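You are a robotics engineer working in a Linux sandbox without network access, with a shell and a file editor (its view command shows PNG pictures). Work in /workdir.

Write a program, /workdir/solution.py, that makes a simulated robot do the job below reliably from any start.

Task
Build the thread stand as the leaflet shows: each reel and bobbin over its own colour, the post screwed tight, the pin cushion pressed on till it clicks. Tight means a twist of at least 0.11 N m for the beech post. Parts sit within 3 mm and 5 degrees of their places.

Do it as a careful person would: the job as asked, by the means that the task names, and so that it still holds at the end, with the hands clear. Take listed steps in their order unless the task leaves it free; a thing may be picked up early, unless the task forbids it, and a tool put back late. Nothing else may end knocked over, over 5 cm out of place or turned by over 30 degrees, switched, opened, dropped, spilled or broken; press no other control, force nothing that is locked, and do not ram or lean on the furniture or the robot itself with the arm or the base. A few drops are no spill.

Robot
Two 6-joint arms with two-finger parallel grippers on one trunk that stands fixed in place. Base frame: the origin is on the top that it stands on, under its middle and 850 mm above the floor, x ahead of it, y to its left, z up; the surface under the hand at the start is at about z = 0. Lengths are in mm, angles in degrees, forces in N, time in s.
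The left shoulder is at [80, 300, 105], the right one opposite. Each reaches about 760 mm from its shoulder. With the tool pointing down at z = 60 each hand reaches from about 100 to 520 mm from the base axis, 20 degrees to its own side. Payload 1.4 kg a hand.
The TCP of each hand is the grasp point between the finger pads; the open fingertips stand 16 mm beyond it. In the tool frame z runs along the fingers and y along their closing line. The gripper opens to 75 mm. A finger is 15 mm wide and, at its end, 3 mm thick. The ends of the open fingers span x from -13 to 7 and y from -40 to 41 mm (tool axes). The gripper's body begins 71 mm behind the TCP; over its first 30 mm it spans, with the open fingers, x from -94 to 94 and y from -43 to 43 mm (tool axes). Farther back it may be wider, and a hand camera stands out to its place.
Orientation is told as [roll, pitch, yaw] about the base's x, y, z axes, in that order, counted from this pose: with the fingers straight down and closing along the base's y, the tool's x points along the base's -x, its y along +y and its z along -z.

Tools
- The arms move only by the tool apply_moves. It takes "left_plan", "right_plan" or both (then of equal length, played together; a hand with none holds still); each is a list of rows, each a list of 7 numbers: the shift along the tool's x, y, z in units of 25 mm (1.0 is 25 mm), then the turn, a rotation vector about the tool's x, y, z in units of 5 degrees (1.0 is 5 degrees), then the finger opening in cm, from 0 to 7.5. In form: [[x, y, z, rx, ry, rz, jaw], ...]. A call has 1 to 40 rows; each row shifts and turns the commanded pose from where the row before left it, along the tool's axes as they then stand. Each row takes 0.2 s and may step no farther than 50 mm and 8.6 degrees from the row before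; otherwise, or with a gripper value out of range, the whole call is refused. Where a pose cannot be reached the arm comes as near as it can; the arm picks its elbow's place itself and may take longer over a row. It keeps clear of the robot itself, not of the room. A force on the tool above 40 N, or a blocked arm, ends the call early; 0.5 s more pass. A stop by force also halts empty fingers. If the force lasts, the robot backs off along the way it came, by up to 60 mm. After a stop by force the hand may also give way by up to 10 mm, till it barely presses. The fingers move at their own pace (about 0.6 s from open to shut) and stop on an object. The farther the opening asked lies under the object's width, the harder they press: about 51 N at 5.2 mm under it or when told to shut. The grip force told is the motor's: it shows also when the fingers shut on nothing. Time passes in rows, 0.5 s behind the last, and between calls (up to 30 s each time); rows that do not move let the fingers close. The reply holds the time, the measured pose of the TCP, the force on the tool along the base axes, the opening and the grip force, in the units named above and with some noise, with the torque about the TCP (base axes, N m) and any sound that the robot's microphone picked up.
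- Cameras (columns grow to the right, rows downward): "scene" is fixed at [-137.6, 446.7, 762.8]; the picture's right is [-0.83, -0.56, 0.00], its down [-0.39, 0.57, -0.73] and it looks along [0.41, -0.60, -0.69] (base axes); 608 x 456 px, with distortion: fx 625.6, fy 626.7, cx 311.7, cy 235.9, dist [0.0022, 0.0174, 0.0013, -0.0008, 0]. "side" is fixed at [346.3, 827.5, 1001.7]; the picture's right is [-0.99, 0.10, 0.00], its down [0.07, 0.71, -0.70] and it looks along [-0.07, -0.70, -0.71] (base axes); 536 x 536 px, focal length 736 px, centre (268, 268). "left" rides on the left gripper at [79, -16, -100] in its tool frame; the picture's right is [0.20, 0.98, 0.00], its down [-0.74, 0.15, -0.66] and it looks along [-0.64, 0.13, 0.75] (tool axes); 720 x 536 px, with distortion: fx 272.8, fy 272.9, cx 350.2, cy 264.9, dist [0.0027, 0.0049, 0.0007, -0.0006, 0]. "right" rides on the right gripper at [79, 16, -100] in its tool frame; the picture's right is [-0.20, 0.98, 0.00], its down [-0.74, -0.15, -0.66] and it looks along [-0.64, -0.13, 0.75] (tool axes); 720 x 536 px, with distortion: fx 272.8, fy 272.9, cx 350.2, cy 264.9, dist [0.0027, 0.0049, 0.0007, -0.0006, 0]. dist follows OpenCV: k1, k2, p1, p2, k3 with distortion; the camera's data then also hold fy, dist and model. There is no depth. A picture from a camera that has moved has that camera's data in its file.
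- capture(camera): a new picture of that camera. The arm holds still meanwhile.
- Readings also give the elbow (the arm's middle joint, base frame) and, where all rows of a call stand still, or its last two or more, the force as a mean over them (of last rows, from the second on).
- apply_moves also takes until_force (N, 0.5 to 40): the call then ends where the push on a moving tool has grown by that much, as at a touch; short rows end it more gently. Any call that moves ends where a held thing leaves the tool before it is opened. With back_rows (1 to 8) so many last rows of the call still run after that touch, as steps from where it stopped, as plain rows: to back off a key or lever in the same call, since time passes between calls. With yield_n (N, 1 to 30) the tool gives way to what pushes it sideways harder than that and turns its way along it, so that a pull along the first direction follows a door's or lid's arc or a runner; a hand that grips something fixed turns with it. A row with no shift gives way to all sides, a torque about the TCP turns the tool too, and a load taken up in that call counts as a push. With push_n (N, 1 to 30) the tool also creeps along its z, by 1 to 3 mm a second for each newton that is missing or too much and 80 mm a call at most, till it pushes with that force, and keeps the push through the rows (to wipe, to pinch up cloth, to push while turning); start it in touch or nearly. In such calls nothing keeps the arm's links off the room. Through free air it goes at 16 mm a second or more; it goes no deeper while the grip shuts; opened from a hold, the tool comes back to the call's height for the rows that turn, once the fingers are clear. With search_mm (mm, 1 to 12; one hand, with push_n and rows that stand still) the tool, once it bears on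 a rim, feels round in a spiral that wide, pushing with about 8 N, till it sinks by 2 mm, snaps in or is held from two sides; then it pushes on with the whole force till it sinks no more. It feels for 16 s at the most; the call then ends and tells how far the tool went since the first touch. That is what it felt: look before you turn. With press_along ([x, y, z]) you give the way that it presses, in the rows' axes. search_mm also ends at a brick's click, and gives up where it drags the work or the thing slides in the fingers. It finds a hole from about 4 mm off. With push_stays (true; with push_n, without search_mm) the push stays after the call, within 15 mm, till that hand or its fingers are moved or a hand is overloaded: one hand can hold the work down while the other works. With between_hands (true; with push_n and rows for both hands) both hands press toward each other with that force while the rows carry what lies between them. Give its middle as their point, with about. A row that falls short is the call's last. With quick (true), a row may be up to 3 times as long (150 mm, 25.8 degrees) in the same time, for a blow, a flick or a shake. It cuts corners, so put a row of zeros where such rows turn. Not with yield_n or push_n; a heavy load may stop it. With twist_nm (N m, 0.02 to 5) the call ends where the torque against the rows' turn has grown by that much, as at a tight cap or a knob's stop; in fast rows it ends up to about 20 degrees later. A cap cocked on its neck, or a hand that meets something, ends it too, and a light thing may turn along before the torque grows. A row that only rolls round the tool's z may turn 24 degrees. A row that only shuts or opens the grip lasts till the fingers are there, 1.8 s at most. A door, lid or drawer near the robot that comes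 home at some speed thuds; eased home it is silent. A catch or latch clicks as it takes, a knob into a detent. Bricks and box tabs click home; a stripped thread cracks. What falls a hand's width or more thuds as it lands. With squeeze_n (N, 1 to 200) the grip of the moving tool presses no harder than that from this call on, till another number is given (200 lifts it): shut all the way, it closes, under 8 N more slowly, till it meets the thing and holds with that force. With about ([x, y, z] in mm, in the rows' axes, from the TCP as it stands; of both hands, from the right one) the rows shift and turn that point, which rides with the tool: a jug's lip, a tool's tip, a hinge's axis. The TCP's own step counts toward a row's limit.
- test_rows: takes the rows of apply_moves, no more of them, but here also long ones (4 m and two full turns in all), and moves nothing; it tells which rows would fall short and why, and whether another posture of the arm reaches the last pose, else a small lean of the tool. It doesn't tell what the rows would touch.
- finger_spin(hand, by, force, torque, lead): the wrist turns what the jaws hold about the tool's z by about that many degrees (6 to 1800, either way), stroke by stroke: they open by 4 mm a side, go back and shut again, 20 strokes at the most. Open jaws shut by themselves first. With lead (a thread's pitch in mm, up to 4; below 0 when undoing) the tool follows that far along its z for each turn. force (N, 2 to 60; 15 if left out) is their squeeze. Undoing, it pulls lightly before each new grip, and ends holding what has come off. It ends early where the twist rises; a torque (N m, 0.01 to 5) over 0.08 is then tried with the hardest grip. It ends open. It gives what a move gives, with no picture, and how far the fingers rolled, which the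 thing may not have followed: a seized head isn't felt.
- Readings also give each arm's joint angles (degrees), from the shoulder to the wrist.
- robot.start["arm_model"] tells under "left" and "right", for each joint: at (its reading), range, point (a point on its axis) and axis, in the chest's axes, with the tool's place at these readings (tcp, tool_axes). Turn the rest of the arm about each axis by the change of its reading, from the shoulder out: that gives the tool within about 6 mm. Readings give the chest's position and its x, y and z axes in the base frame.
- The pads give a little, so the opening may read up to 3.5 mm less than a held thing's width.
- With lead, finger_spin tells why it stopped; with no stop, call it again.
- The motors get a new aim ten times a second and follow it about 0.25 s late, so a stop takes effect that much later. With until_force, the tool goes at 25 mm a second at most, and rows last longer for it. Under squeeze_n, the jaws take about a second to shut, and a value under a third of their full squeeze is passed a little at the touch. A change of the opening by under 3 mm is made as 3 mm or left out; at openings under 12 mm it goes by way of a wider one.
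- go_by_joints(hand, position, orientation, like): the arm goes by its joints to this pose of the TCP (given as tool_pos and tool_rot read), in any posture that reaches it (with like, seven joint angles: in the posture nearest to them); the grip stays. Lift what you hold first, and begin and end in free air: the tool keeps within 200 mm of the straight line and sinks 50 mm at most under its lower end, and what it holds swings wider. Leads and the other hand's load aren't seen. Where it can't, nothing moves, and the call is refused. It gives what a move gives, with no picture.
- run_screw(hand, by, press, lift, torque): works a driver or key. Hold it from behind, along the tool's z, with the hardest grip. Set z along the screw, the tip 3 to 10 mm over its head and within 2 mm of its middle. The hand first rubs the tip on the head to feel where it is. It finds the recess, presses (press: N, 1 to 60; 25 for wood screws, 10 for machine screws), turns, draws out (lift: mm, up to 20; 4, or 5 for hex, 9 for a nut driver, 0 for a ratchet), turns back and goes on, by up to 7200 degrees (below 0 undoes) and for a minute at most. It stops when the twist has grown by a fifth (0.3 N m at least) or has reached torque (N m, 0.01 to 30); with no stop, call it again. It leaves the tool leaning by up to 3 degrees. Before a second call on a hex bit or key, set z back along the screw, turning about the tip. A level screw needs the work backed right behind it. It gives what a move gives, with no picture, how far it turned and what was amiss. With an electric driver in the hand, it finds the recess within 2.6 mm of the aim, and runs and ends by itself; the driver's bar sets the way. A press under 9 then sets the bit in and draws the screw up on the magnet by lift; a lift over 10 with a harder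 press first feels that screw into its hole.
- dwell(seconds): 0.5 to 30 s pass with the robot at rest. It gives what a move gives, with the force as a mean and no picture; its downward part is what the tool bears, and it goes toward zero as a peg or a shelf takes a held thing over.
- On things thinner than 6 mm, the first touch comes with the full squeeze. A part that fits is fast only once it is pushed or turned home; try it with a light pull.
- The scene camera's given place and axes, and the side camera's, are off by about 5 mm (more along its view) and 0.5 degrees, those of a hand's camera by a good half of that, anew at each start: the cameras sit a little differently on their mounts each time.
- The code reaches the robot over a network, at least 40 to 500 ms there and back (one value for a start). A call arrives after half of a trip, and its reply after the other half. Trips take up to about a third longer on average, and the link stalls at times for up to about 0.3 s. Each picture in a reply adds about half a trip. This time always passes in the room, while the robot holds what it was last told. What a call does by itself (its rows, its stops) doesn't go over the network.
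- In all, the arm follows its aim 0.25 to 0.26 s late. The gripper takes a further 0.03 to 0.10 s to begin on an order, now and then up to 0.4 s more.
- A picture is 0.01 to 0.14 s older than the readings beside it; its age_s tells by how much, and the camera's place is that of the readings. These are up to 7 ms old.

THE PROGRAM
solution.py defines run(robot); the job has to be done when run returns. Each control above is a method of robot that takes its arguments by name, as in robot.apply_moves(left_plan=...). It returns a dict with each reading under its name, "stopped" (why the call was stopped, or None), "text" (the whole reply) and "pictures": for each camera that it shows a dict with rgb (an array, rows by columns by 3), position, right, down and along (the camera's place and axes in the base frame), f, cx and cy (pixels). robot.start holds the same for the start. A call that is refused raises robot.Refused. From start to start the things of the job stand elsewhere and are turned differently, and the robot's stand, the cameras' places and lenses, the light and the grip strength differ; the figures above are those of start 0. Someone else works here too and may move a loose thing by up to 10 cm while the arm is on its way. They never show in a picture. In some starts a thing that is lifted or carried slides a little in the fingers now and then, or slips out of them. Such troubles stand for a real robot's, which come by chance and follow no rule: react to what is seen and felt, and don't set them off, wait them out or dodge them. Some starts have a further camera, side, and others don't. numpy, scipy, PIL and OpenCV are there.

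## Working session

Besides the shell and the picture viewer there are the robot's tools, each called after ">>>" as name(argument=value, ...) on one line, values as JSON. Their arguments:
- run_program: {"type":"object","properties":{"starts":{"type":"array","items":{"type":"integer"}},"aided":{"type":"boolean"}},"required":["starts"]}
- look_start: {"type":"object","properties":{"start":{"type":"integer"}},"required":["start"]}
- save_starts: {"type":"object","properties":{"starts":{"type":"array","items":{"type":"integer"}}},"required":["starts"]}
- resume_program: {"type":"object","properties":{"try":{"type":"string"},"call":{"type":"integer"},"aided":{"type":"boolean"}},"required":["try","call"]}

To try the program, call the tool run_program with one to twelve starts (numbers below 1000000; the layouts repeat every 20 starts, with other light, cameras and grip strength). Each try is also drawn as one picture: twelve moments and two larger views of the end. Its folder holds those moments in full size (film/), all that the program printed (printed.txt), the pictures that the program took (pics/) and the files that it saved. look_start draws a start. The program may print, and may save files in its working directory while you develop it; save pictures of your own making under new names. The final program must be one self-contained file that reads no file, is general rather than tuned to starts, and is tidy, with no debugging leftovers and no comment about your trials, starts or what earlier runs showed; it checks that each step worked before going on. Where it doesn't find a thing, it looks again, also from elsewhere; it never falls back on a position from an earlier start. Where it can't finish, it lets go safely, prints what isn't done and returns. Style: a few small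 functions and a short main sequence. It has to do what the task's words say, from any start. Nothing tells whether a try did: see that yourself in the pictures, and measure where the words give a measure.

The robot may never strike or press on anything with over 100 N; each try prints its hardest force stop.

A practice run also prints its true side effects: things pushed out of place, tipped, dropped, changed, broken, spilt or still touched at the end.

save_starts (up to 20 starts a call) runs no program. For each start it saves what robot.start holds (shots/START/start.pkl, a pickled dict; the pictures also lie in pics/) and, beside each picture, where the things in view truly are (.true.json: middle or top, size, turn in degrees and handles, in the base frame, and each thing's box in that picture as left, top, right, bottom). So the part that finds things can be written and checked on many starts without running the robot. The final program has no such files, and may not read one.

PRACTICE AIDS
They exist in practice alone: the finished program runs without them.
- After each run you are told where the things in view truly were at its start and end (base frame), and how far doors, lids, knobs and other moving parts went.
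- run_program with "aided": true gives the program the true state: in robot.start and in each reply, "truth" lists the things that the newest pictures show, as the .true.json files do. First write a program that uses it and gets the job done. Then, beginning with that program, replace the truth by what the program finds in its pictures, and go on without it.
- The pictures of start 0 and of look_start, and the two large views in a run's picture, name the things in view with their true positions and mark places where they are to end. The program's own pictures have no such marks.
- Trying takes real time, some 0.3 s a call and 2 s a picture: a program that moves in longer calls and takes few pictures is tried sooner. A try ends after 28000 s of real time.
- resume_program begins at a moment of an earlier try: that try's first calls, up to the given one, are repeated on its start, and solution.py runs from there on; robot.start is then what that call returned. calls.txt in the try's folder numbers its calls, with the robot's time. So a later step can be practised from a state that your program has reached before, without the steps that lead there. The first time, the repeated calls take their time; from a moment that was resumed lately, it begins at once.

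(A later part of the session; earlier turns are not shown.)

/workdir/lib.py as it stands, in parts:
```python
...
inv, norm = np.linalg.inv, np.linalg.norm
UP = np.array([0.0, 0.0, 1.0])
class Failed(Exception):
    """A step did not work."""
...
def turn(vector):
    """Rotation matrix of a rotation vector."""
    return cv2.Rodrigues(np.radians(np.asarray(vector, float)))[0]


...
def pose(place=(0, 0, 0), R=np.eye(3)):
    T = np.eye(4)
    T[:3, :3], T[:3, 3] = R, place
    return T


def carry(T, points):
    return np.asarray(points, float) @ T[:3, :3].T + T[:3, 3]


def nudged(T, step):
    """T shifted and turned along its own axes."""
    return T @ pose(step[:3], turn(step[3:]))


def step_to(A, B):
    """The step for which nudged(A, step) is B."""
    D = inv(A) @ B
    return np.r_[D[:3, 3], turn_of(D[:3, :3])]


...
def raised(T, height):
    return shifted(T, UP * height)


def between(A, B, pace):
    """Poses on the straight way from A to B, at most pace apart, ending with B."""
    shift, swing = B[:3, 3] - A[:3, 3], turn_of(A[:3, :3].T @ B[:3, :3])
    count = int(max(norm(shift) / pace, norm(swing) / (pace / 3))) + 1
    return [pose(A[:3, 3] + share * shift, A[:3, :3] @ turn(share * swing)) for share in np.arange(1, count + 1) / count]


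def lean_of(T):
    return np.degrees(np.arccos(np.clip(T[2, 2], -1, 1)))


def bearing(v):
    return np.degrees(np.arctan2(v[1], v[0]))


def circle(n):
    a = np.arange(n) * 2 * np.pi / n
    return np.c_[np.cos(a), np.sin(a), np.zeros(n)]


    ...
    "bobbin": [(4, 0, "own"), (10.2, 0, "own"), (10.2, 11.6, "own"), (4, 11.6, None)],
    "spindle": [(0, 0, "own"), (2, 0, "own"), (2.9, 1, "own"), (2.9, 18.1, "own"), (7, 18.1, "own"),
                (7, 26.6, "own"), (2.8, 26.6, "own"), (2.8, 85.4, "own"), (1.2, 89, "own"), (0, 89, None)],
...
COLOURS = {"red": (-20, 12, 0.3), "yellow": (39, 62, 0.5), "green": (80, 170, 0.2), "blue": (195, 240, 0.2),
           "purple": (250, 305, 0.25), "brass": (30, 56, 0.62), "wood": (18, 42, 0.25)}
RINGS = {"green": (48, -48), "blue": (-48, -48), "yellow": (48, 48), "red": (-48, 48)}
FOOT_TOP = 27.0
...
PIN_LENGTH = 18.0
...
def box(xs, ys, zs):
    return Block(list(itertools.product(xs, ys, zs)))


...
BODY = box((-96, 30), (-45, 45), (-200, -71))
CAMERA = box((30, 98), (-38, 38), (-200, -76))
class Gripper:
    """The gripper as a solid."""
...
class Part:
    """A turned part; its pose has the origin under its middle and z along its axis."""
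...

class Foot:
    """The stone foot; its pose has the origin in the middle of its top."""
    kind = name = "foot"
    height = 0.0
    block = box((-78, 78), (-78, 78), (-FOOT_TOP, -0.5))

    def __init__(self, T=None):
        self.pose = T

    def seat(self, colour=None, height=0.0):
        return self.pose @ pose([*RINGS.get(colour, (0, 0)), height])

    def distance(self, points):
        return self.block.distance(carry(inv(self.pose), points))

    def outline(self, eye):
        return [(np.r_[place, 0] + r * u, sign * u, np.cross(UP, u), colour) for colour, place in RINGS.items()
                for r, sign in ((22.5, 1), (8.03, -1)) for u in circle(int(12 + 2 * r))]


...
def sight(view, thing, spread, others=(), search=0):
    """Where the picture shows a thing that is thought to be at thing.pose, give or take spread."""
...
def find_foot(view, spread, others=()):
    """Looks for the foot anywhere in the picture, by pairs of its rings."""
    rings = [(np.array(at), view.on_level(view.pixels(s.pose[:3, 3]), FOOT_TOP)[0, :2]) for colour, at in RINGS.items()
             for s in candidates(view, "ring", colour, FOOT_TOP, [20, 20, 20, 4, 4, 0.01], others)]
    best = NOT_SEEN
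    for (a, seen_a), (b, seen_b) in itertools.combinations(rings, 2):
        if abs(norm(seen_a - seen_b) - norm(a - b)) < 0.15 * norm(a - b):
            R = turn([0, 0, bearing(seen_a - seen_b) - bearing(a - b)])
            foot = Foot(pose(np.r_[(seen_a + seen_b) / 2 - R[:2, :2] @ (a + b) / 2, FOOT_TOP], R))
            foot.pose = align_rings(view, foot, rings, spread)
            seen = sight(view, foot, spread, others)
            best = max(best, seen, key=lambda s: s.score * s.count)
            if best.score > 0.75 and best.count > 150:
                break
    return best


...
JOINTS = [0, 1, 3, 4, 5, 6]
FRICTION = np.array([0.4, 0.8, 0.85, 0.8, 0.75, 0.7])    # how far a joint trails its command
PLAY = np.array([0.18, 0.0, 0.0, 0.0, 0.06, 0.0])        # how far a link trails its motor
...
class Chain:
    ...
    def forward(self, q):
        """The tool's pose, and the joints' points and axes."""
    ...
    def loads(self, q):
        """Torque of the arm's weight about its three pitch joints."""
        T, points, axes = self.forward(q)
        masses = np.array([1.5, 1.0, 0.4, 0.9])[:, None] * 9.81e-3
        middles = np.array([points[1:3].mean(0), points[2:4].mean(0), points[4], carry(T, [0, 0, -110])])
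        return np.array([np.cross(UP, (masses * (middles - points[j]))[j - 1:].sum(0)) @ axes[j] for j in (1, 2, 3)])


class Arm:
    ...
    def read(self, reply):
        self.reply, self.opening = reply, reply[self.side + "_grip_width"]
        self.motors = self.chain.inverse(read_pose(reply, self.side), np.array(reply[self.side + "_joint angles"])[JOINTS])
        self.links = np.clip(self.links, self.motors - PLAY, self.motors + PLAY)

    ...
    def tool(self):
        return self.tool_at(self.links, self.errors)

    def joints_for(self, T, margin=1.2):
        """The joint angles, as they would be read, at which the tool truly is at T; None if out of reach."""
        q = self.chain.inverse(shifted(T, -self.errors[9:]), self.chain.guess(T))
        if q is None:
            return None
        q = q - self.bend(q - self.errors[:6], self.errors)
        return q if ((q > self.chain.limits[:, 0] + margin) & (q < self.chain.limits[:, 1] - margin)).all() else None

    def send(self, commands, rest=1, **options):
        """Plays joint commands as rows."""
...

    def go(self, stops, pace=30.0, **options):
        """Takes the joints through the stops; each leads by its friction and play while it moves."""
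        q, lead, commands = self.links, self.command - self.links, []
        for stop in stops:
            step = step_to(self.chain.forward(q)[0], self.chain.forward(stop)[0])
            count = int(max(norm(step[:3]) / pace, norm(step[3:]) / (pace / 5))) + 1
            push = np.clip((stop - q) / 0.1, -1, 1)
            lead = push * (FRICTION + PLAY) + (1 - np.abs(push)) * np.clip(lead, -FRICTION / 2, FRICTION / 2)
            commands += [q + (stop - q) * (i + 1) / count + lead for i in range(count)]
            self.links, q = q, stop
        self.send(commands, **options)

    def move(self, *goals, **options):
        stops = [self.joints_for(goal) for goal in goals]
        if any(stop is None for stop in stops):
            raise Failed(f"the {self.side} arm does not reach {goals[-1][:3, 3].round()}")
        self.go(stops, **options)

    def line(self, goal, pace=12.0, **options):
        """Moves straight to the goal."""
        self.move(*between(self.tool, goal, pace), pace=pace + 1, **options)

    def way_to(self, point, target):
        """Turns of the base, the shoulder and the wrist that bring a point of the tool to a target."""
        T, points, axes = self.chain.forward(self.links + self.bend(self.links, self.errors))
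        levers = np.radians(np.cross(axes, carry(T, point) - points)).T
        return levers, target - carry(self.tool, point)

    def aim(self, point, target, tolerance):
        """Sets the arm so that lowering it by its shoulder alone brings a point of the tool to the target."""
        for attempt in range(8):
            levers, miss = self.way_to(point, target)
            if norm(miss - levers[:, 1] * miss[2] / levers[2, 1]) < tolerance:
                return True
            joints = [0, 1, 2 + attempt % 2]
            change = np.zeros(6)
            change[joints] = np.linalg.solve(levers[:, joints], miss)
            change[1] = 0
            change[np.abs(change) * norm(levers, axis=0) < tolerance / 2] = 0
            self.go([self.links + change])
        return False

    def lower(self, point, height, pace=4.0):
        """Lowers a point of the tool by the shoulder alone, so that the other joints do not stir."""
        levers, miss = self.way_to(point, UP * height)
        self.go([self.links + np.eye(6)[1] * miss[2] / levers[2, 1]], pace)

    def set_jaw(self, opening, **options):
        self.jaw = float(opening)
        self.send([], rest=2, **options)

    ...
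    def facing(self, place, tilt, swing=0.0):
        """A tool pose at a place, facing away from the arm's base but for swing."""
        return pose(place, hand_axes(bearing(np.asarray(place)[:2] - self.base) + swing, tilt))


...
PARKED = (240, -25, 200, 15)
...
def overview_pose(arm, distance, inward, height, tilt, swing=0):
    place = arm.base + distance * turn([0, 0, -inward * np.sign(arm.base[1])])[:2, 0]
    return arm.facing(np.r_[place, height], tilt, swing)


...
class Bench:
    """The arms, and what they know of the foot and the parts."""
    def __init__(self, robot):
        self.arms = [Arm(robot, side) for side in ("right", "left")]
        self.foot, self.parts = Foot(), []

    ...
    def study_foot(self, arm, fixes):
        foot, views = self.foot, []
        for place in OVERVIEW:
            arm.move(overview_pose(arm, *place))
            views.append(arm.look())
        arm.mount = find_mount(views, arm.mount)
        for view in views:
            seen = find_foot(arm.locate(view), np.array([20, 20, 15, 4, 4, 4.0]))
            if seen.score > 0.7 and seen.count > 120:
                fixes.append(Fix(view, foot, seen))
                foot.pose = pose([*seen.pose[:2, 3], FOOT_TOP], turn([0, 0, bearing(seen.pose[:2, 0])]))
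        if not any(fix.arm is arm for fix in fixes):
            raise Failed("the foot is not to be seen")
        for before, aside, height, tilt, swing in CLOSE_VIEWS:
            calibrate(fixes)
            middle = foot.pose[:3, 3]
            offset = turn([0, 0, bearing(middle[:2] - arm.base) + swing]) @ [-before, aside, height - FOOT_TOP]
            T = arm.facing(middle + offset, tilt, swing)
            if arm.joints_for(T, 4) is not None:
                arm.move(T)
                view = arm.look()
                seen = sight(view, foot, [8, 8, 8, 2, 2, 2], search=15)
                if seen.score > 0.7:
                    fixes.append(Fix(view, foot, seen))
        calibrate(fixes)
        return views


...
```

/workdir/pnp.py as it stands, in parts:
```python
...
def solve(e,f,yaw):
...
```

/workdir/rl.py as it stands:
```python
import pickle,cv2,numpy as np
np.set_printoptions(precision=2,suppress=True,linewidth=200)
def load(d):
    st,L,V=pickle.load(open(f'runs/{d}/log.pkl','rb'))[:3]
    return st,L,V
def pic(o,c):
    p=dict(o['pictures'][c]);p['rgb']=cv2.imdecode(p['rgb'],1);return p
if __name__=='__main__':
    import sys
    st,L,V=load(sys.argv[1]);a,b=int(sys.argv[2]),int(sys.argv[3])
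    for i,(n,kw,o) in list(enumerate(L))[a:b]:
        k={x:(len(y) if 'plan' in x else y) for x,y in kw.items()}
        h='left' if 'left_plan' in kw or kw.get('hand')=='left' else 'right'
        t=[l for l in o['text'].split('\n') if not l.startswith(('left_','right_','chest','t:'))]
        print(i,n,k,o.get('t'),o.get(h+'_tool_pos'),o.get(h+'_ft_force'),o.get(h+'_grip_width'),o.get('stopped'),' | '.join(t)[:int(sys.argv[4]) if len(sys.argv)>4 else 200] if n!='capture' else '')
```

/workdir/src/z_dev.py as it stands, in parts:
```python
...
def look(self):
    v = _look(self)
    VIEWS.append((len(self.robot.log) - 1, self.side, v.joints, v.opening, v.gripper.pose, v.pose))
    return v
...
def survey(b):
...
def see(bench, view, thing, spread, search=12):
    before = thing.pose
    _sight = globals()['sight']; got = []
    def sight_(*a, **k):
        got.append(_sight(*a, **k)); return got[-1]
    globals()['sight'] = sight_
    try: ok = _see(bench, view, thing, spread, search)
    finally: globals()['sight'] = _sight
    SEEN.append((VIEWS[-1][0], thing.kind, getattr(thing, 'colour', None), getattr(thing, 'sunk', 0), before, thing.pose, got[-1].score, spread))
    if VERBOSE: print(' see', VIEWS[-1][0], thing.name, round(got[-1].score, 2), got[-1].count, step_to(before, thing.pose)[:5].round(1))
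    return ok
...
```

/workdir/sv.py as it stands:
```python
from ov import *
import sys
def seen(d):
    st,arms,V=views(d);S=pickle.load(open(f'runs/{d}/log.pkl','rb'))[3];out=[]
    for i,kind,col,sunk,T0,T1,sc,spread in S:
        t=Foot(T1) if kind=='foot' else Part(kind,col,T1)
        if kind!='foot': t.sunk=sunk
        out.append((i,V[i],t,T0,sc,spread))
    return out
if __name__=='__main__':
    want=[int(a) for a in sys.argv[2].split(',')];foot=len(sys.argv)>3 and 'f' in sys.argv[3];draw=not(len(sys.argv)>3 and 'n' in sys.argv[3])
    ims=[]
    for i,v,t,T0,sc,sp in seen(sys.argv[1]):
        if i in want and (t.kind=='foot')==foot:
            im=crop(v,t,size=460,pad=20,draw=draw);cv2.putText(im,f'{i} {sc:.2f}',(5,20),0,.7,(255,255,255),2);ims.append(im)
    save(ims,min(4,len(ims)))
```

```bash
cd /workdir && cp -r src src_old1 && python3 - <<'E'
import re
def sub(f,a,b,n=1):
    s=open(f).read(); assert s.count(a)>=1,(f,a); open(f,'w').write(s.replace(a,b) if n==0 else s.replace(a,b,n))
f='src/b_shapes.py'
sub(f,'''[(0, 0, "own"), (2, 0, "own"), (2.9, 1, "own"), (2.9, 18.1, "own"), (7, 18.1, "own"),''','''[(0, 0, "shiny"), (2.3, 0, "shiny"), (2.9, 1, "shiny"), (2.9, 18.1, "own"), (7, 18.1, "own"),''')
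sub(f,'''"wood": (18, 42, 0.25)}''','''"wood": (18, 42, 0.25), "shiny": (0, 361, -1)}''')
s=open(f).read()
s=s[:s.index('class Foot:')]+'''class Stand:
    """The foot with the parts mounted so far, whose poses count from the middle of its top."""
    kind = name = "foot"
    block = box((-78, 78), (-78, 78), (-FOOT_TOP, -0.5))

    def __init__(self, T=None):
        self.pose, self.parts = T, []

    def distance(self, points):
        p = carry(inv(self.pose), points)
        return np.min([solid.distance(p) for solid in [self.block, *self.parts]], 0)

    def skin(self):
        return carry(self.pose, np.vstack([UP * 13] + [part.skin() for part in self.parts]))

    def outline(self, eye):
        rows = [(np.r_[place, 0] + r * u, sign * u, np.cross(UP, u), colour) for colour, place in RINGS.items()
                for r, sign in ((22.5, 1), (8.03, -1)) for u in circle(int(12 + 2 * r))]
        for part in self.parts:
            rows += [(point + part.pose[:3, 3], *rest) for point, *rest in part.outline(carry(inv(self.pose), eye))]
        return rows
'''
open(f,'w').write(s)
sub('src/c_vision.py','foot = Foot(','foot = Stand(')
f='src/d_arm.py'
sub(f,'''FRICTION = np.array([0.4, 0.8, 0.85, 0.8, 0.75, 0.7])    # how far a joint trails its command''','''FRICTION = np.array([0.4, 0.3, 0.8, 0.75, 0.6, 0.6])     # how far an unloaded joint trails its command''')
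s=open(f).read()
a=s.index('    def go(self, stops');b=s.index('    def move(self')
s=s[:a]+'''    def go(self, stops, pace=30.0, urge=0.0):
        """Takes the joints through the stops; each leads by its friction and play while it moves."""
        q, lead, commands = self.links, self.command - self.links, []
        for stop in stops:
            step = step_to(self.chain.forward(q)[0], self.chain.forward(stop)[0])
            count = int(max(norm(step[:3]) / pace, norm(step[3:]) / (pace / 5))) + 1
            push = np.clip((stop - q) / 0.1, -1, 1)
            drag = FRICTION + PLAY
            drag[1] += self.chain.loads(stop)[0] * (0.065 if push[1] > 0 else 0.12)
            if urge:
                drag = np.maximum(drag, np.sign(push) * lead + urge - np.abs(stop - q))
            lead = push * drag + (1 - np.abs(push)) * np.clip(lead, -FRICTION / 2, FRICTION / 2)
            commands += [q + (stop - q) * (i + 1) / count + lead for i in range(count)]
            self.links, q = q, stop
        self.send(commands)

'''+s[b:]
s=s.replace('''    def move(self, *goals, **options):''','''    def move(self, *goals, pace=30.0):''').replace('self.go(stops, **options)','self.go(stops, pace)')
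s=s.replace('''    def line(self, goal, pace=12.0, **options):''','''    def line(self, goal, pace=12.0):''').replace('pace=pace + 1, **options)','pace=pace + 1)')
s=s.replace('self.go([self.links + change])','self.go([self.links + change], urge=0.15)')
open(f,'w').write(s)
f='src/e_bench.py'
sub(f,'self.foot, self.parts = Foot(), []','self.stand, self.parts = Stand(), []')
sub(f,'foot, views = self.foot, []','foot, views = self.stand, []')
E
cat > src/f_job.py <<'E'


# ---------------------------------------------------------------- planning

# Where each kind is gripped: height on the part, its width there, and how far beyond the TCP that lies.
HOLDS = {"post": (78, 26.2, 0), "spindle": (62, 5.6, 0), "reel": (30, 30.6, 0), "bobbin": (10, 20.4, 10),
         "cushion": (20, 46.4, 0)}
# How high over the foot each kind sits, and how far it slides from where it begins to go on.
SEATS = {"post": (1.3, 12.0), "spindle": (-PIN_LENGTH, 18.0), "reel": (8.6, 62.4), "bobbin": (50.6, 20.4),
         "cushion": (96.4, 12.0)}
ROOM = 8.0      # between each open finger and the part
HOVER = 52.0    # from where the hand looks at a part before it takes it
Plan = namedtuple("Plan", "arm tilt pick_swing place_swing")


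def grip_pose(arm, part, T, tilt, swing):
    """The tool's pose for holding a part that is at T."""
    height, _, beyond = HOLDS[part.kind]
    return nudged(arm.facing(carry(T, UP * height), tilt, swing), [0, 0, -beyond, 0, 0, 0])


def obstacles(bench, part, around=None):
    """Points on all other things, but for those that stand right at a given place."""
    points = np.vstack([thing.skin() for thing in [bench.stand, *bench.parts] if thing is not part])
    return points if around is None else points[norm(points[:, :2] - around[:2], axis=1) > 18]


def clearance(T, opening, points):
    near = points[norm(points - T[:3, 3], axis=1) < 190]
    camera_height = carry(T, [98, 0, -76])[2] - FOOT_TOP
    return Gripper(T, opening, (BODY, CAMERA)).distance(near).min(initial=camera_height)


def best_swing(bench, arm, part, T, tilt, rise):
    """The merit of the best swing for gripping a part at T and moving it up by rise, and that swing."""
    points, best = obstacles(bench, part, T[:3, 3]), (-np.inf, 0)
    for swing in sorted(range(-108, 109, 12), key=abs):
        poses = [raised(grip_pose(arm, part, T, tilt, swing), h) for h in np.linspace(0, rise, 4)]
        if 10 - abs(swing) / 25 > best[0] and all(arm.joints_for(P, 3) is not None for P in poses[::3]):
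            room = min(clearance(P, HOLDS[part.kind][1] + 2 * ROOM, points) for P in poses)
            best = max(best, (min(room, 10) - abs(swing) / 25, swing))
    return best


def plan_for(bench, part, seat, rise, tilts=(12, 17, 22, 28, 35)):
    """The best arm and grip for taking a part to a seat, or None."""
    merits = {}
    for arm, tilt in itertools.product(bench.arms, tilts):
        (pick, pick_swing), (place, place_swing) = (best_swing(bench, arm, part, T, tilt, h)
                                                    for T, h in ((part.pose, HOVER if tilt else 25), (seat, rise)))
        strain = tilt / 8 + norm(seat[:2, 3] - arm.base) / 150
        merits[Plan(arm, tilt, pick_swing, place_swing)] = min(pick, place) + (pick + place) / 10 - strain
    best = max(merits, key=merits.get)
    return best if merits[best] > -8 else None


def lifted(arm, T, height):
    """T raised to a height, and tilted as far as that takes."""
    T = raised(T, max(height - T[2, 3], 0))
    axis = turn([0, 0, bearing(T[:2, 3] - arm.base)])[:, 1]
    for tilt in (0, -4, 4, -8, 8, -12, -16, -20, -25, -30):
        there = pose(T[:3, 3], turn(tilt * axis) @ T[:3, :3])
        if arm.joints_for(there, 2.5) is not None:
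            return there
    return None


def travel(bench, arm, goal):
    """Takes the hand to the goal by the lowest way that is clear."""
    for other in bench.arms:
        if other is not arm and norm(other.tool[:2, 3] - overview_pose(other, *PARKED)[:2, 3]) > 30:
            travel(bench, other, overview_pose(other, *PARKED))
    points, best = obstacles(bench, arm.held), (-np.inf, None)
    for height in (90, 120, 150, 175, 200, 225, 250):
        corners = [arm.tool, lifted(arm, arm.tool, height), lifted(arm, goal, height), goal]
        if any(corner is None for corner in corners):
            continue
        poses = [P for A, B in zip(corners, corners[1:]) for P in between(A, B, 25)]
        stops = [arm.joints_for(P) for P in poses]
        if all(stop is not None for stop in stops):
            room = min(min(clearance(P, max(arm.opening, arm.jaw), points), swept(arm, P, points)) for P in poses)
            best = max(best, (min(room, 18) - height / 100, stops), key=lambda b: b[0])
    if best[0] < -2:
        raise Failed(f"the {arm.side} arm finds no clear way to {goal[:3, 3].round()}")
    arm.go(best[1])


def swept(arm, T, points):
    """The room round what the hand holds when it is at T."""
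    if arm.held is None:
        return np.inf
    arm.held.pose = T @ arm.grasp
    return arm.held.distance(points).min(initial=arm.held.pose[2, 3] - FOOT_TOP + 18)


# ---------------------------------------------------------------- handling

IN_HAND = [2, 1, 2, 1, 2.5, 0.01]
TCP = np.zeros(3)


def see(bench, view, thing, spread, search=12):
    """Corrects a thing's pose by a view, if that shows it."""
    seen = sight(view, thing, spread, [t for t in [bench.stand, *bench.parts] if t is not thing], search)
    if seen.score > 0.4:
        thing.pose = seen.pose
    return seen.score > 0.4


def look_at_held(bench, arm):
    arm.held.pose = arm.tool @ arm.grasp
    view = arm.look()
    if arm.opening < HOLDS[arm.held.kind][1] - 4.5 or not see(bench, view, arm.held, IN_HAND, 6):
        raise Failed(f"the {arm.held.name} is not in the hand")
    arm.grasp = inv(arm.tool) @ arm.held.pose
    return view


def take(bench, part, plan):
    arm, width = plan.arm, HOLDS[part.kind][1]

    def grip():
        return grip_pose(arm, part, part.pose, plan.tilt, plan.pick_swing)
    arm.jaw = width + 2 * ROOM
    travel(bench, arm, lifted(arm, raised(grip(), HOVER), 0))
    if not see(bench, arm.look(), part, [5, 5, 2, 0.7, 0.7, 0.01], 15):
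        raise Failed(f"the {part.name} is not where it was")
    if norm(arm.tool[:2, 3] - grip()[:2, 3]) > 4:
        arm.move(lifted(arm, raised(grip(), HOVER), 0))
    arm.line(raised(grip(), 9))
    if not see(bench, arm.look(), part, [2, 2, 1, 0.5, 0.5, 0.01]):
        raise Failed(f"the {part.name} is not where it was")
    arm.aim(TCP, grip()[:3, 3], 1.3)
    arm.lower(TCP, grip()[2, 3])
    arm.set_jaw(0)
    grasp = inv(arm.tool) @ part.pose
    axis = grasp[:3, 2] * [1, 0, 1] / norm(grasp[::2, 2])
    arm.held, arm.grasp = part, pose(grasp[:3, 3] * [1, 0, 1], np.c_[np.cross([0, 1, 0], axis), [0, 1, 0], axis])
    part.sunk = 0.0
    arm.line(raised(arm.tool, 25))
    look_at_held(bench, arm)


def carrying_pose(arm, seat, swing):
    """The tool's pose at which the held part sits at the seat."""
    heading = bearing(seat[:2, 3] - arm.base) + swing - bearing(seat[:2, 0])
    return seat @ pose(R=turn([0, 0, heading])) @ inv(arm.grasp)


def held_off(bench, arm, place):
    """Where the held part is, counted from a place on the stand."""
    return carry(inv(bench.stand.pose), carry(arm.tool, arm.grasp[:3, 3])) - place


def look_at_both(bench, arm):
    if not see(bench, look_at_held(bench, arm), bench.stand, [3, 3, 2, 1, 1, 1]):
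        raise Failed("the foot is not where it was")


def line_up(bench, arm, entry, swing, tolerance):
    """Brings the held part to just above a place on the stand, so that lowering it takes it there."""
    def over(height):
        return carrying_pose(arm, bench.stand.pose @ pose(entry + UP * height), swing)
    travel(bench, arm, over(16))
    look_at_both(bench, arm)
    arm.line(over(7))
    for _ in range(4):
        arm.aim(arm.grasp[:3, 3], carry(bench.stand.pose, entry), 0.8 * tolerance)
        look_at_both(bench, arm)
        if arm.off_line(arm.grasp[:3, 3], carry(bench.stand.pose, entry)) < tolerance:
            return


def lower_to(bench, arm, place):
    arm.lower(arm.grasp[:3, 3], carry(bench.stand.pose, place)[2])


def let_go(arm, rise):
    part = arm.held
    part.pose = arm.tool @ arm.grasp
    arm.set_jaw(HOLDS[part.kind][1] + 2 * ROOM)
    arm.held = None
    arm.line(raised(arm.tool, rise))
E
python3 - <<'E'
f='/workdir/src/d_arm.py';s=open(f).read()
a=s.index('    def aim(self');b=s.index('    def lower(self')
s=s[:a]+'''    def off_line(self, point, target):
        """How far a point of the tool would pass by the target if the shoulder alone lowered it."""
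        levers, miss = self.way_to(point, target)
        return norm(miss - levers[:, 1] * miss[2] / levers[2, 1])

    def aim(self, point, target, tolerance):
        """Sets the arm so that lowering it by its shoulder alone brings a point of the tool to the target."""
        for attempt in range(10):
            if self.off_line(point, target) < tolerance:
                return
            levers, miss = self.way_to(point, target)
            joints = [0, 1, 3 - attempt // 3 % 2]
            change = np.zeros(6)
            change[joints] = np.linalg.solve(levers[:, joints], miss)
            change[1] = 0
            change[np.abs(change) * norm(levers, axis=0) < tolerance / 2] = 0
            self.go([self.links + change], urge=0.15)

'''+s[b:]
open(f,'w').write(s)
f='/workdir/src/z_dev.py';s=open(f).read()
s=s.replace('b.foot','b.stand')
s=s.replace("getattr(thing, 'sunk', 0), before","getattr(thing, 'sunk', 0) if thing.kind != 'foot' else [(p.kind, p.colour, p.pose) for p in thing.parts], before")
s+='''
def enc(o):
    if isinstance(o, (Bench, Arm, Chain, Stand, Part)):
        return ('obj', type(o).__name__, {k: enc(v) for k, v in o.__dict__.items() if k not in ('robot', 'reply')})
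    if isinstance(o, list): return [enc(v) for v in o]
    if isinstance(o, np.ndarray): return ('arr', o.tolist())
    if isinstance(o, np.generic): return o.item()
    return o
def dec(o, robot):
    if isinstance(o, tuple) and o[0] == 'obj':
        x = globals()[o[1]].__new__(globals()[o[1]]); x.__dict__.update({k: dec(v, robot) for k, v in o[2].items()})
        if o[1] in ('Arm', 'Bench'): x.robot, x.reply = robot, robot.start
        return x
    if isinstance(o, tuple) and o[0] == 'arr': return np.array(o[1])
    if isinstance(o, list): return [dec(v, robot) for v in o]
    return o
STATES = {}
def checkpoint(b, name):
    r = b.arms[0].robot
    STATES[name] = (len(r.log), enc(b)); pickle.dump(STATES, open('states.pkl', 'wb'))
    print('== checkpoint', name, 'after', len(r.log), 'calls')
'''
open(f,'w').write(s)
f='/workdir/sv.py';s=open(f).read()
s=s.replace("t=Foot(T1) if kind=='foot' else Part(kind,col,T1)","t=Stand(T1) if kind=='foot' else Part(kind,col,T1)\n        if kind=='foot' and sunk: t.parts=[Part(*p) for p in sunk]")
open(f,'w').write(s)
E
cat > mk.sh <<'E'
#!/bin/bash
# mk.sh main.py [run dir with survey.pkl | run:checkpoint ...] -> dev solution.py ; lib.py for offline use
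cd /workdir; cat src/[a-y]_*.py > lib.py; m=$1; shift
python3 - "$@" > /tmp/cal.txt <<'P'
import sys,pickle
C={};S=None
for d in sys.argv[1:]:
    if ':' in d:
        d,n=d.split(':');S=pickle.load(open(f'runs/{d}/states.pkl','rb'))[n];print('resume after',S[0],'calls',file=sys.stderr)
    else:
        k,c=pickle.load(open(f'runs/{d}/survey.pkl','rb'));C[k]=c
print('CACHE = '+repr(C));print('STATE = '+repr(S))
P
cat lib.py $m /tmp/cal.txt src/z_dev.py > solution.py; python3 -m py_compile solution.py
E
cat > x5.py <<'E'
VERBOSE = True
def tr(robot, word, near=0):
    ts = [t for t in robot.truth if word in t['name'] and 'tray' not in t['name']]
    t = min(ts, key=lambda t: norm(np.array(t['centre']) - near), default=None)
    return t and {k: v for k, v in t.items() if k not in ('box', 'name', 'size', 'boxes')}
def text(o): return [l for l in o['text'].split('\n') if not l.startswith(('left_', 'right_', 'chest'))]
def run(robot):
    b = Bench(robot); b.survey()
    post = [p for p in b.parts if p.kind == 'post'][0]
    relay = np.array([-52., 0, 0])
    plan = plan_for(b, post, b.stand.pose @ pose(relay), 25); arm = plan.arm
    print(arm.side, plan[1:])
    take(b, post, plan); print('width', arm.opening, arm.grasp[:3, 3])
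    travel(b, arm, carrying_pose(arm, b.stand.pose @ pose(relay + UP * 16), plan.place_swing))
    look_at_both(b, arm)
    arm.line(carrying_pose(arm, b.stand.pose @ pose(relay + UP * 6), plan.place_swing))
    lower_to(b, arm, relay - UP * 1.5); print('down', held_off(b, arm, relay), lean_of(inv(b.stand.pose) @ arm.tool @ arm.grasp))
    let_go(arm, 50); print(tr(robot, 'post'))
    seat = UP * 1.3; entry = seat + UP * 12
    plan = plan_for(b, post, b.stand.pose @ pose(seat), 28, (0,)); arm = plan.arm
    print(arm.side, plan[1:])
    take(b, post, plan); print('width', arm.opening, arm.grasp[:3, 3], lean_of(arm.grasp))
    line_up(b, arm, entry, plan.place_swing, 0.7); print('lined', held_off(b, arm, entry))
    lower_to(b, arm, entry - UP * 5); print('lowered', held_off(b, arm, entry), arm.reply['right_ft_force'], text(arm.reply))
    look_at_both(b, arm); print('lowered', held_off(b, arm, entry), tr(robot, 'post'), tr(robot, 'foot'))
    lower_to(b, arm, entry - UP * 9); print('lowered', held_off(b, arm, entry), arm.reply['right_ft_force'], text(arm.reply))
    look_at_both(b, arm); print('lowered', held_off(b, arm, entry), tr(robot, 'post'), tr(robot, 'foot'))
    checkpoint(b, 'on_stud')
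    for i in range(2):
        arm.read(robot.finger_spin(hand=arm.side, by=360, force=20, torque=0.2, lead=1.0)); print(arm.reply['t'], arm.tool[:3, 3], arm.motors, text(arm.reply))
        arm.look(); print(tr(robot, 'post'), tr(robot, 'foot'))
E
./mk.sh x5.py 006_start17
```

```text
(no output)
```

>>> run_program(starts=[17], aided=true)

```text
start 17: the program ran to its end; ended at 126 s after 40 calls; force stops 0; side effects: none; picture: runs/009_start17/film.png
truly, at the start (base frame, mm): stone stand foot middle [300.0, -50.0, 21.0], turned -90.0 degrees; brass spindle middle [345.0, 232.0, 53.0], turned -90.0 degrees; red cotton reel middle [335.0, -300.0, 25.0], turned -90.0 degrees; red machine bobbin middle [265.0, -250.0, 10.0], turned -90.0 degrees; brass spindle middle [345.0, 187.0, 53.0], turned -90.0 degrees; blue cotton reel middle [335.0, -198.0, 25.0], turned -90.0 degrees; blue machine bobbin middle [265.0, -352.0, 10.0], turned -90.0 degrees; brass spindle middle [345.0, 143.0, 53.0], turned -90.0 degrees; yellow cotton reel middle [335.0, -352.0, 25.0], turned -90.0 degrees; yellow machine bobbin middle [265.0, -199.0, 10.0], turned -90.0 degrees; brass spindle middle [345.0, 97.0, 53.0], turned -90.0 degrees; green cotton reel middle [335.0, -249.0, 25.0], turned -90.0 degrees; green machine bobbin middle [265.0, -301.0, 10.0], turned -90.0 degrees; beech post middle [268.0, 210.0, 58.0], turned -90.0 degrees; purple pin cushion middle [268.0, 125.0, 22.0], turned -90.0 degrees; reel tray middle [300.0, -275.0, 6.0], turned -90.0 degrees
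truly, at the end (base frame, mm): stone stand foot middle [300.0, -50.0, 21.0], turned -90.0 degrees; brass spindle middle [345.0, 232.0, 53.0], turned -90.0 degrees; red cotton reel middle [335.0, -300.0, 25.0], turned -90.0 degrees; red machine bobbin middle [265.0, -250.0, 10.0], turned -90.0 degrees; brass spindle middle [345.0, 187.0, 53.0], turned -90.0 degrees; blue cotton reel middle [335.0, -198.0, 25.0], turned -90.0 degrees; blue machine bobbin middle [265.0, -352.0, 10.0], turned -90.0 degrees; brass spindle middle [345.0, 142.0, 53.0], turned -90.0 degrees; yellow cotton reel middle [335.0, -352.0, 25.0], turned -90.0 degrees; yellow machine bobbin middle [265.0, -199.0, 10.0], turned -90.0 degrees; brass spindle middle [345.0, 97.0, 53.0], turned -90.0 degrees; green cotton reel middle [335.0, -249.0, 25.0], turned -90.0 degrees; green machine bobbin middle [265.0, -301.0, 10.0], turned -90.0 degrees; beech post middle [300.0, -50.0, 85.0], turned -136.0 degrees; purple pin cushion middle [268.0, 125.0, 22.0], turned -90.0 degrees; spindle tray middle [300.0, 165.0, 13.0], turned -90.0 degrees
left (12, 0, 0)
 see 5 wood post 0.62 141 [-1.9 -0.8  1.  -0.  -0. ]
 see 7 wood post 0.73 140 [ 0.3 -0.1 -0.1 -0.  -0.2]
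 see 12 wood post 0.8 120 [ 0.6 -0.5  0.3 -0.1 -0.9]
width 25.4 [13.26 -0.49 76.66]
 see 14 wood post 0.89 121 [-0.1 -0.1  0.3  0.1 -0.3]
 see 14 foot 0.99 280 [-0.5  0.8  0.3  0.1  0.1]
down [-0.94  0.66  1.21] 0.41993082749598704
{'centre': [248.0, -50.0, 81.0], 'yaw': -129.0, 'tilt': 0, 'foot_top_z': [27.0, 134.0]}
right (0, 0, 0)
 see 21 wood post 0.79 144 [-0.3 -1.   1.3 -0.1 -0.2]
 see 23 wood post 0.76 143 [-0.1  0.1 -0.2  0.2 -0.1]
 see 27 wood post 0.73 120 [ 0.1  0.7 -0.1  0.3 -0.5]
width 25.6 [-3.44  0.71 78.98] 177.7885009100147
 see 29 wood post 0.79 120 [-0.  -0.  -0.1  0.   0.1]
 see 29 foot 0.99 262 [-0.7  0.3  0.   0.1  0. ]
 see 31 wood post 0.79 120 [-0.1 -0.1  0.1 -0.   0. ]
 see 31 foot 1.0 255 [-0.6 -0.4  0.9  0.1 -0. ]
lined [0.99 0.52 4.02]
lowered [-2.35 -2.32 -6.23] [-0.7, -1.4, 1.1] ['t: 59.4', "right joints allow a turn about the tool's z of: [120.0, -120.0]"]
 see 33 wood post 0.59 115 [ 1.1  0.1  0.2 -0.  -1.3]
 see 33 foot 1.0 255 [ 1.   0.4 -0.9 -0.1 -0.1]
lowered [-2.66 -1.85 -5.23] {'centre': [300.0, -50.0, 87.0], 'yaw': -136.0, 'tilt': 0, 'foot_top_z': [33.0, 140.0]} {'centre': [300.0, -50.0, 21.0], 'yaw': -90.0, 'tilt': 0, 'foot_top_z': [0.0, 41.0]}
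lowered [-2.8  -2.02 -5.42] [-1.0, -1.3, 2.5] ['t: 61.3', "right joints allow a turn about the tool's z of: [120.0, -120.0]"]
 see 35 wood post 0.69 118 [ 1.4 -0.3  0.4 -0.2 -1. ]
 see 35 foot 1.0 255 [-0.1 -0.2 -0.2 -0.   0. ]
lowered [-1.49 -1.01 -4.8 ] {'centre': [300.0, -50.0, 87.0], 'yaw': -136.0, 'tilt': 0, 'foot_top_z': [33.0, 140.0]} {'centre': [300.0, -50.0, 21.0], 'yaw': -90.0, 'tilt': 0, 'foot_top_z': [0.0, 41.0]}
== checkpoint on_stud after 36 calls
93.3 [297.32 -48.55 109.12] [48.99 32.45 67.02 84.46 93.07 -5.21] ['t: 93.3', 'fingers rolled: 360.0', 'strokes: 4']
{'centre': [300.0, -50.0, 86.0], 'yaw': -142.0, 'tilt': 0, 'foot_top_z': [32.0, 139.0]} {'centre': [300.0, -50.0, 21.0], 'yaw': -90.0, 'tilt': 0, 'foot_top_z': [0.0, 41.0]}
125.0 [298.62 -46.24 107.6 ] [50.59 32.34 67.53 83.52 95.05 -9.73] ['t: 125.0', 'fingers rolled: 360.0', 'strokes: 4']
{'centre': [300.0, -50.0, 85.0], 'yaw': -136.0, 'tilt': 0, 'foot_top_z': [31.0, 138.0]} {'centre': [300.0, -50.0, 21.0], 'yaw': -90.0, 'tilt': 0, 'foot_top_z': [0.0, 41.0]}
```

```bash
cd /workdir && python3 sv.py 009_start17 5,7,12,27,31,33,35 && python3 rl.py 009_start17 26 40 100 | cut -c1-200; cat runs/009_start17/calls.txt | tail -8
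```

```text
26 apply_moves {'right_plan': 4} 52.3 [247.2, -46.9, 133.9] [-1.8, -2.3, -2.4] 25.6 None right joints allow a turn about the tool's z of: [120.0, -120.0]
27 capture {'camera': 'right'} None None None None None 
28 apply_moves {'right_plan': 6} 55.1 [302.1, -48.2, 135.7] [-2.7, -2.5, -2.4] 25.6 None right joints allow a turn about the tool's z of: [120.0, -120.0]
29 capture {'camera': 'right'} None None None None None 
30 apply_moves {'right_plan': 2} 57.1 [301.0, -46.3, 125.5] [2.6, 3.1, 0.7] 25.6 None right joints allow a turn about the tool's z of: [120.0, -120.0]
31 capture {'camera': 'right'} None None None None None 
32 apply_moves {'right_plan': 4} 59.4 [299.4, -46.7, 115.0] [-0.7, -1.4, 1.1] 25.6 None right joints allow a turn about the tool's z of: [120.0, -120.0]
33 capture {'camera': 'right'} None None None None None 
34 apply_moves {'right_plan': 2} 61.3 [299.3, -46.9, 114.8] [-1.0, -1.3, 2.5] 25.6 None right joints allow a turn about the tool's z of: [120.0, -120.0]
35 capture {'camera': 'right'} None None None None None 
36 finger_spin {'hand': 'right', 'by': 360, 'force': 20, 'torque': 0.2, 'lead': 1.0} 93.3 [301.3, -42.1, 110.1] [-0.7, -1.9, -0.6] 40.5 None fingers rolled: 360.0 | strokes: 4
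37 capture {'camera': 'right'} None None None None None 
38 finger_spin {'hand': 'right', 'by': 360, 'force': 20, 'torque': 0.2, 'lead': 1.0} 125.0 [302.6, -39.4, 108.9] [-2.5, -3.1, -2.2] 40.5 None fingers rolled: 360.0 | strokes: 4
39 capture {'camera': 'right'} None None None None None 
33 59.4 s apply_moves
34 59.7 s capture
35 61.3 s apply_moves
36 61.6 s capture
37 93.3 s finger_spin
38 93.6 s capture
39 125.0 s finger_spin
40 125.4 s capture
```

View /workdir/v/m1.png

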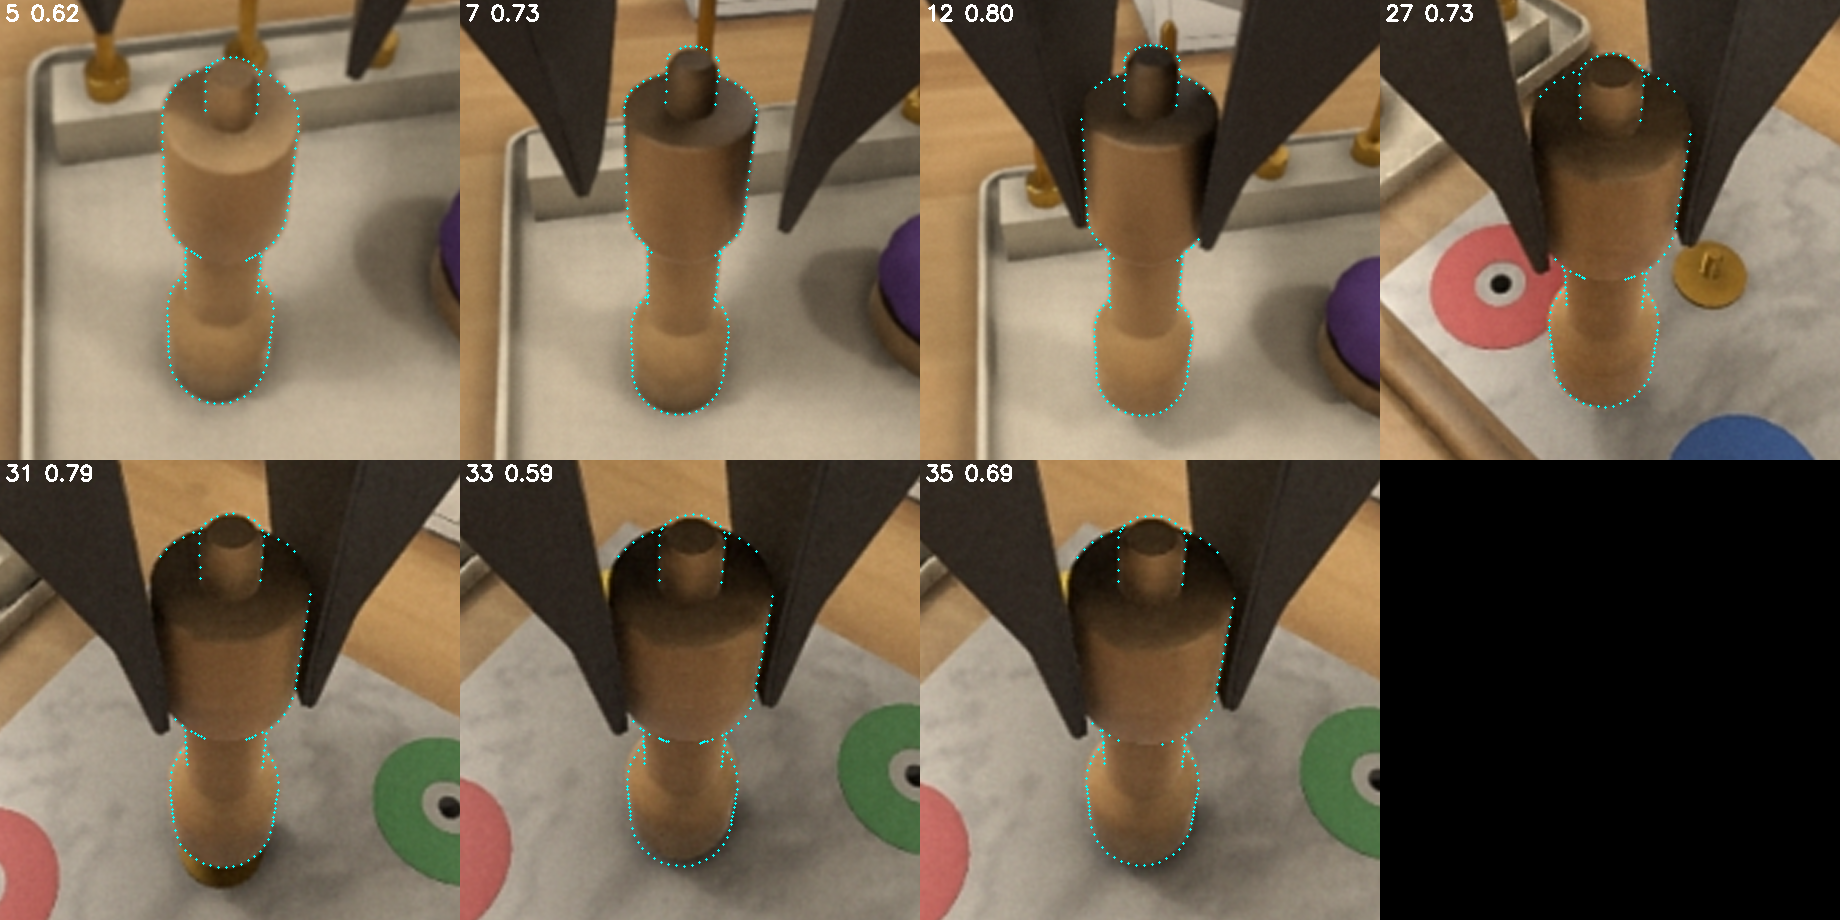

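```bash
cd /workdir && cat > xc.py <<'E'
def tr(robot, word, near=0):
    ts = [t for t in robot.truth if word in t['name'] and 'tray' not in t['name']]
    t = min(ts, key=lambda t: norm(np.array(t['centre']) - near), default=None)
    return t and (t['centre'], t['yaw'], t['tilt'], t['foot_top_z'][0])
def text(o): return [l for l in o['text'].split('\n') if not l.startswith(('left_', 'right_', 'chest', 'right joints', 'left joints'))]
E
cat xc.py >> src/z_dev.py; cat > x6.py <<'E'
VERBOSE = True
def run(robot):
    b = dec(STATE[1], robot); arm = b.arms[0]
    post = [p for p in b.parts if p.kind == 'post'][0]; arm.held = post
    print(arm.errors, arm.tool[:3, 2], arm.tool[:3, 3], b.stand.pose[:3, 3])
    arm.set_jaw(42); arm.held = None
    post.pose = b.stand.pose @ pose(UP * 6)
    v = arm.look(); see(b, v, b.stand, [3, 3, 2, 1, 1, 1]); see(b, v, post, [2, 2, 2, 1, 1, .01]); print(inv(b.stand.pose) @ post.pose)
    post.pose = b.stand.pose @ pose(UP * 6)
    g = grip_pose(arm, post, post.pose, 0, 0)
    arm.line(raised(g, 15)); arm.line(g)
    print(arm.tool[:3, 2], arm.tool[:3, 3], g[:3, 3], arm.motors)
    for i in range(2):
        arm.read(robot.finger_spin(hand=arm.side, by=1800, force=20, torque=0.2, lead=1.0)); print(arm.tool[:3, 2], arm.tool[:3, 3], arm.motors, text(arm.reply))
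        arm.look(); print(tr(robot, 'post'), tr(robot, 'foot'))
        if 'rolled: 1800' not in arm.reply['text']: break
    print(arm.reply)
E
./mk.sh x6.py 009_start17:on_stud
```

```text
resume after 36 calls
```

>>> resume_program(try="009_start17", call=36, aided=true)

```text
start 17: the program ran to its end; ended at 138 s after 6 calls; force stops 0; side effects: none; picture: runs/010_start17/film.png
truly, at the start (base frame, mm): stone stand foot middle [300.0, -50.0, 21.0], turned -90.0 degrees; brass spindle middle [345.0, 232.0, 53.0], turned -90.0 degrees; red cotton reel middle [335.0, -300.0, 25.0], turned -90.0 degrees; red machine bobbin middle [265.0, -250.0, 10.0], turned -90.0 degrees; brass spindle middle [345.0, 187.0, 53.0], turned -90.0 degrees; blue cotton reel middle [335.0, -198.0, 25.0], turned -90.0 degrees; blue machine bobbin middle [265.0, -352.0, 10.0], turned -90.0 degrees; brass spindle middle [345.0, 143.0, 53.0], turned -90.0 degrees; yellow cotton reel middle [335.0, -352.0, 25.0], turned -90.0 degrees; yellow machine bobbin middle [265.0, -199.0, 10.0], turned -90.0 degrees; brass spindle middle [345.0, 97.0, 53.0], turned -90.0 degrees; green cotton reel middle [335.0, -249.0, 25.0], turned -90.0 degrees; green machine bobbin middle [265.0, -301.0, 10.0], turned -90.0 degrees; beech post middle [268.0, 210.0, 58.0], turned -90.0 degrees; purple pin cushion middle [268.0, 125.0, 22.0], turned -90.0 degrees; reel tray middle [300.0, -275.0, 6.0], turned -90.0 degrees
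truly, at the end (base frame, mm): stone stand foot middle [300.0, -50.0, 21.0], turned -90.0 degrees; brass spindle middle [345.0, 232.0, 53.0], turned -90.0 degrees; red cotton reel middle [335.0, -300.0, 25.0], turned -90.0 degrees; red machine bobbin middle [265.0, -250.0, 10.0], turned -90.0 degrees; brass spindle middle [345.0, 187.0, 53.0], turned -90.0 degrees; blue cotton reel middle [335.0, -198.0, 25.0], turned -90.0 degrees; blue machine bobbin middle [265.0, -352.0, 10.0], turned -90.0 degrees; brass spindle middle [345.0, 142.0, 53.0], turned -90.0 degrees; yellow cotton reel middle [335.0, -352.0, 25.0], turned -90.0 degrees; yellow machine bobbin middle [265.0, -199.0, 10.0], turned -90.0 degrees; brass spindle middle [345.0, 97.0, 53.0], turned -90.0 degrees; green cotton reel middle [335.0, -249.0, 25.0], turned -90.0 degrees; green machine bobbin middle [265.0, -301.0, 10.0], turned -90.0 degrees; beech post middle [300.0, -50.0, 84.0], turned -46.0 degrees; purple pin cushion middle [268.0, 125.0, 22.0], turned -90.0 degrees; spindle tray middle [300.0, 165.0, 13.0], turned -90.0 degrees
73.2], 'right_elbow': [147.0, -225.1, 351.3], 'chest position': [-0.1, 0.0, 104.7], 'chest axes': [[1.0, 0.0, 0.0], [0.0, 1.0, 0.0], [0.0, 0.0, 1.0]], 'fingers rolled': 1000.0, 'strokes': 7, 'truth': [{'name': 'stone stand foot', 'centre': [300.0, -50.0, 21.0], 'size': [156.0, 156.0, 41.0], 'yaw': -90.0, 'tilt': 0, 'foot_top_z': [0.0, 41.0]}, {'name': 'brass spindle', 'centre': [345.0, 232.0, 53.0], 'size': [15.0, 15.0, 89.0], 'yaw': -90.0, 'tilt': 0, 'foot_top_z': [8.0, 97.0]}, {'name': 'red cotton reel', 'centre': [335.0, -300.0, 25.0], 'size': [31.0, 31.0, 42.0], 'yaw': -90.0, 'tilt': 0, 'foot_top_z': [4.0, 46.0]}, {'name': 'red machine bobbin', 'centre': [265.0,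 -250.0, 10.0], 'size': [21.0, 21.0, 12.0], 'yaw': -90.0, 'tilt': 0, 'foot_top_z': [4.0, 16.0]}, {'name': 'brass spindle', 'centre': [345.0, 187.0, 53.0], 'size': [15.0, 15.0, 89.0], 'yaw': -90.0, 'tilt': 0, 'foot_top_z': [8.0, 97.0]}, {'name': 'blue cotton reel', 'centre': [335.0, -198.0, 25.0], 'size': [31.0, 31.0, 42.0], 'yaw': -90.0, 'tilt': 0, 'foot_top_z': [4.0, 46.0]}, {'name': 'blue machine bobbin', 'centre': [265.0, -352.0, 10.0], 'size': [21.0, 21.0, 12.0], 'yaw': -90.0, 'tilt': 0, 'foot_top_z': [4.0, 16.0]}, {'name': 'brass spindle', 'centre': [345.0, 142.0, 53.0], 'size': [15.0, 15.0, 89.0], 'yaw': -90.0, 'tilt': 0, 'foot_top_z': [8.0, 97.0]}, {'name': 'yellow cotton reel', 'centre': [335.0, -352.0, 25.0], 'size': [31.0, 31.0, 42.0], 'yaw': -90.0, 'tilt': 0, 'foot_top_z': [4.0, 46.0]}, {'name': 'yellow machine bobbin', 'centre': [265.0, -199.0, 10.0], 'size': [21.0, 21.0, 12.0], 'yaw': -90.0, 'tilt': 0, 'foot_top_z': [4.0, 16.0]}, {'name': 'brass spindle', 'centre': [345.0, 97.0, 53.0], 'size': [15.0, 15.0, 89.0], 'yaw': -90.0, 'tilt': 0, 'foot_top_z': [8.0, 97.0]}, {'name': 'green cotton reel', 'centre': [335.0, -249.0, 25.0], 'size': [31.0, 31.0, 42.0], 'yaw': -90.0, 'tilt': 0, 'foot_top_z': [4.0, 46.0]}, {'name': 'green machine bobbin', 'centre': [265.0, -301.0, 10.0], 'size': [21.0, 21.0, 12.0], 'yaw': -90.0, 'tilt': 0, 'foot_top_z': [4.0, 16.0]}, {'name': 'beech post', 'centre': [300.0, -50.0, 84.0], 'size': [27.0, 27.0, 107.0], 'yaw': -46.0, 'tilt': 0, 'foot_top_z': [30.0, 137.0]}, {'name': 'purple pin cushion', 'centre': [268.0, 125.0, 22.0], 'size': [47.0, 47.0, 36.0], 'yaw': -90.0, 'tilt': 0, 'foot_top_z': [4.0, 40.0]}, {'name': 'spindle tray', 'centre': [300.0, 165.0, 13.0], 'size': [190.0, 160.0, 26.0], 'yaw': -90.0, 'tilt': 0, 'foot_top_z': [0.0,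 26.0]}], 'pictures': {}}
```

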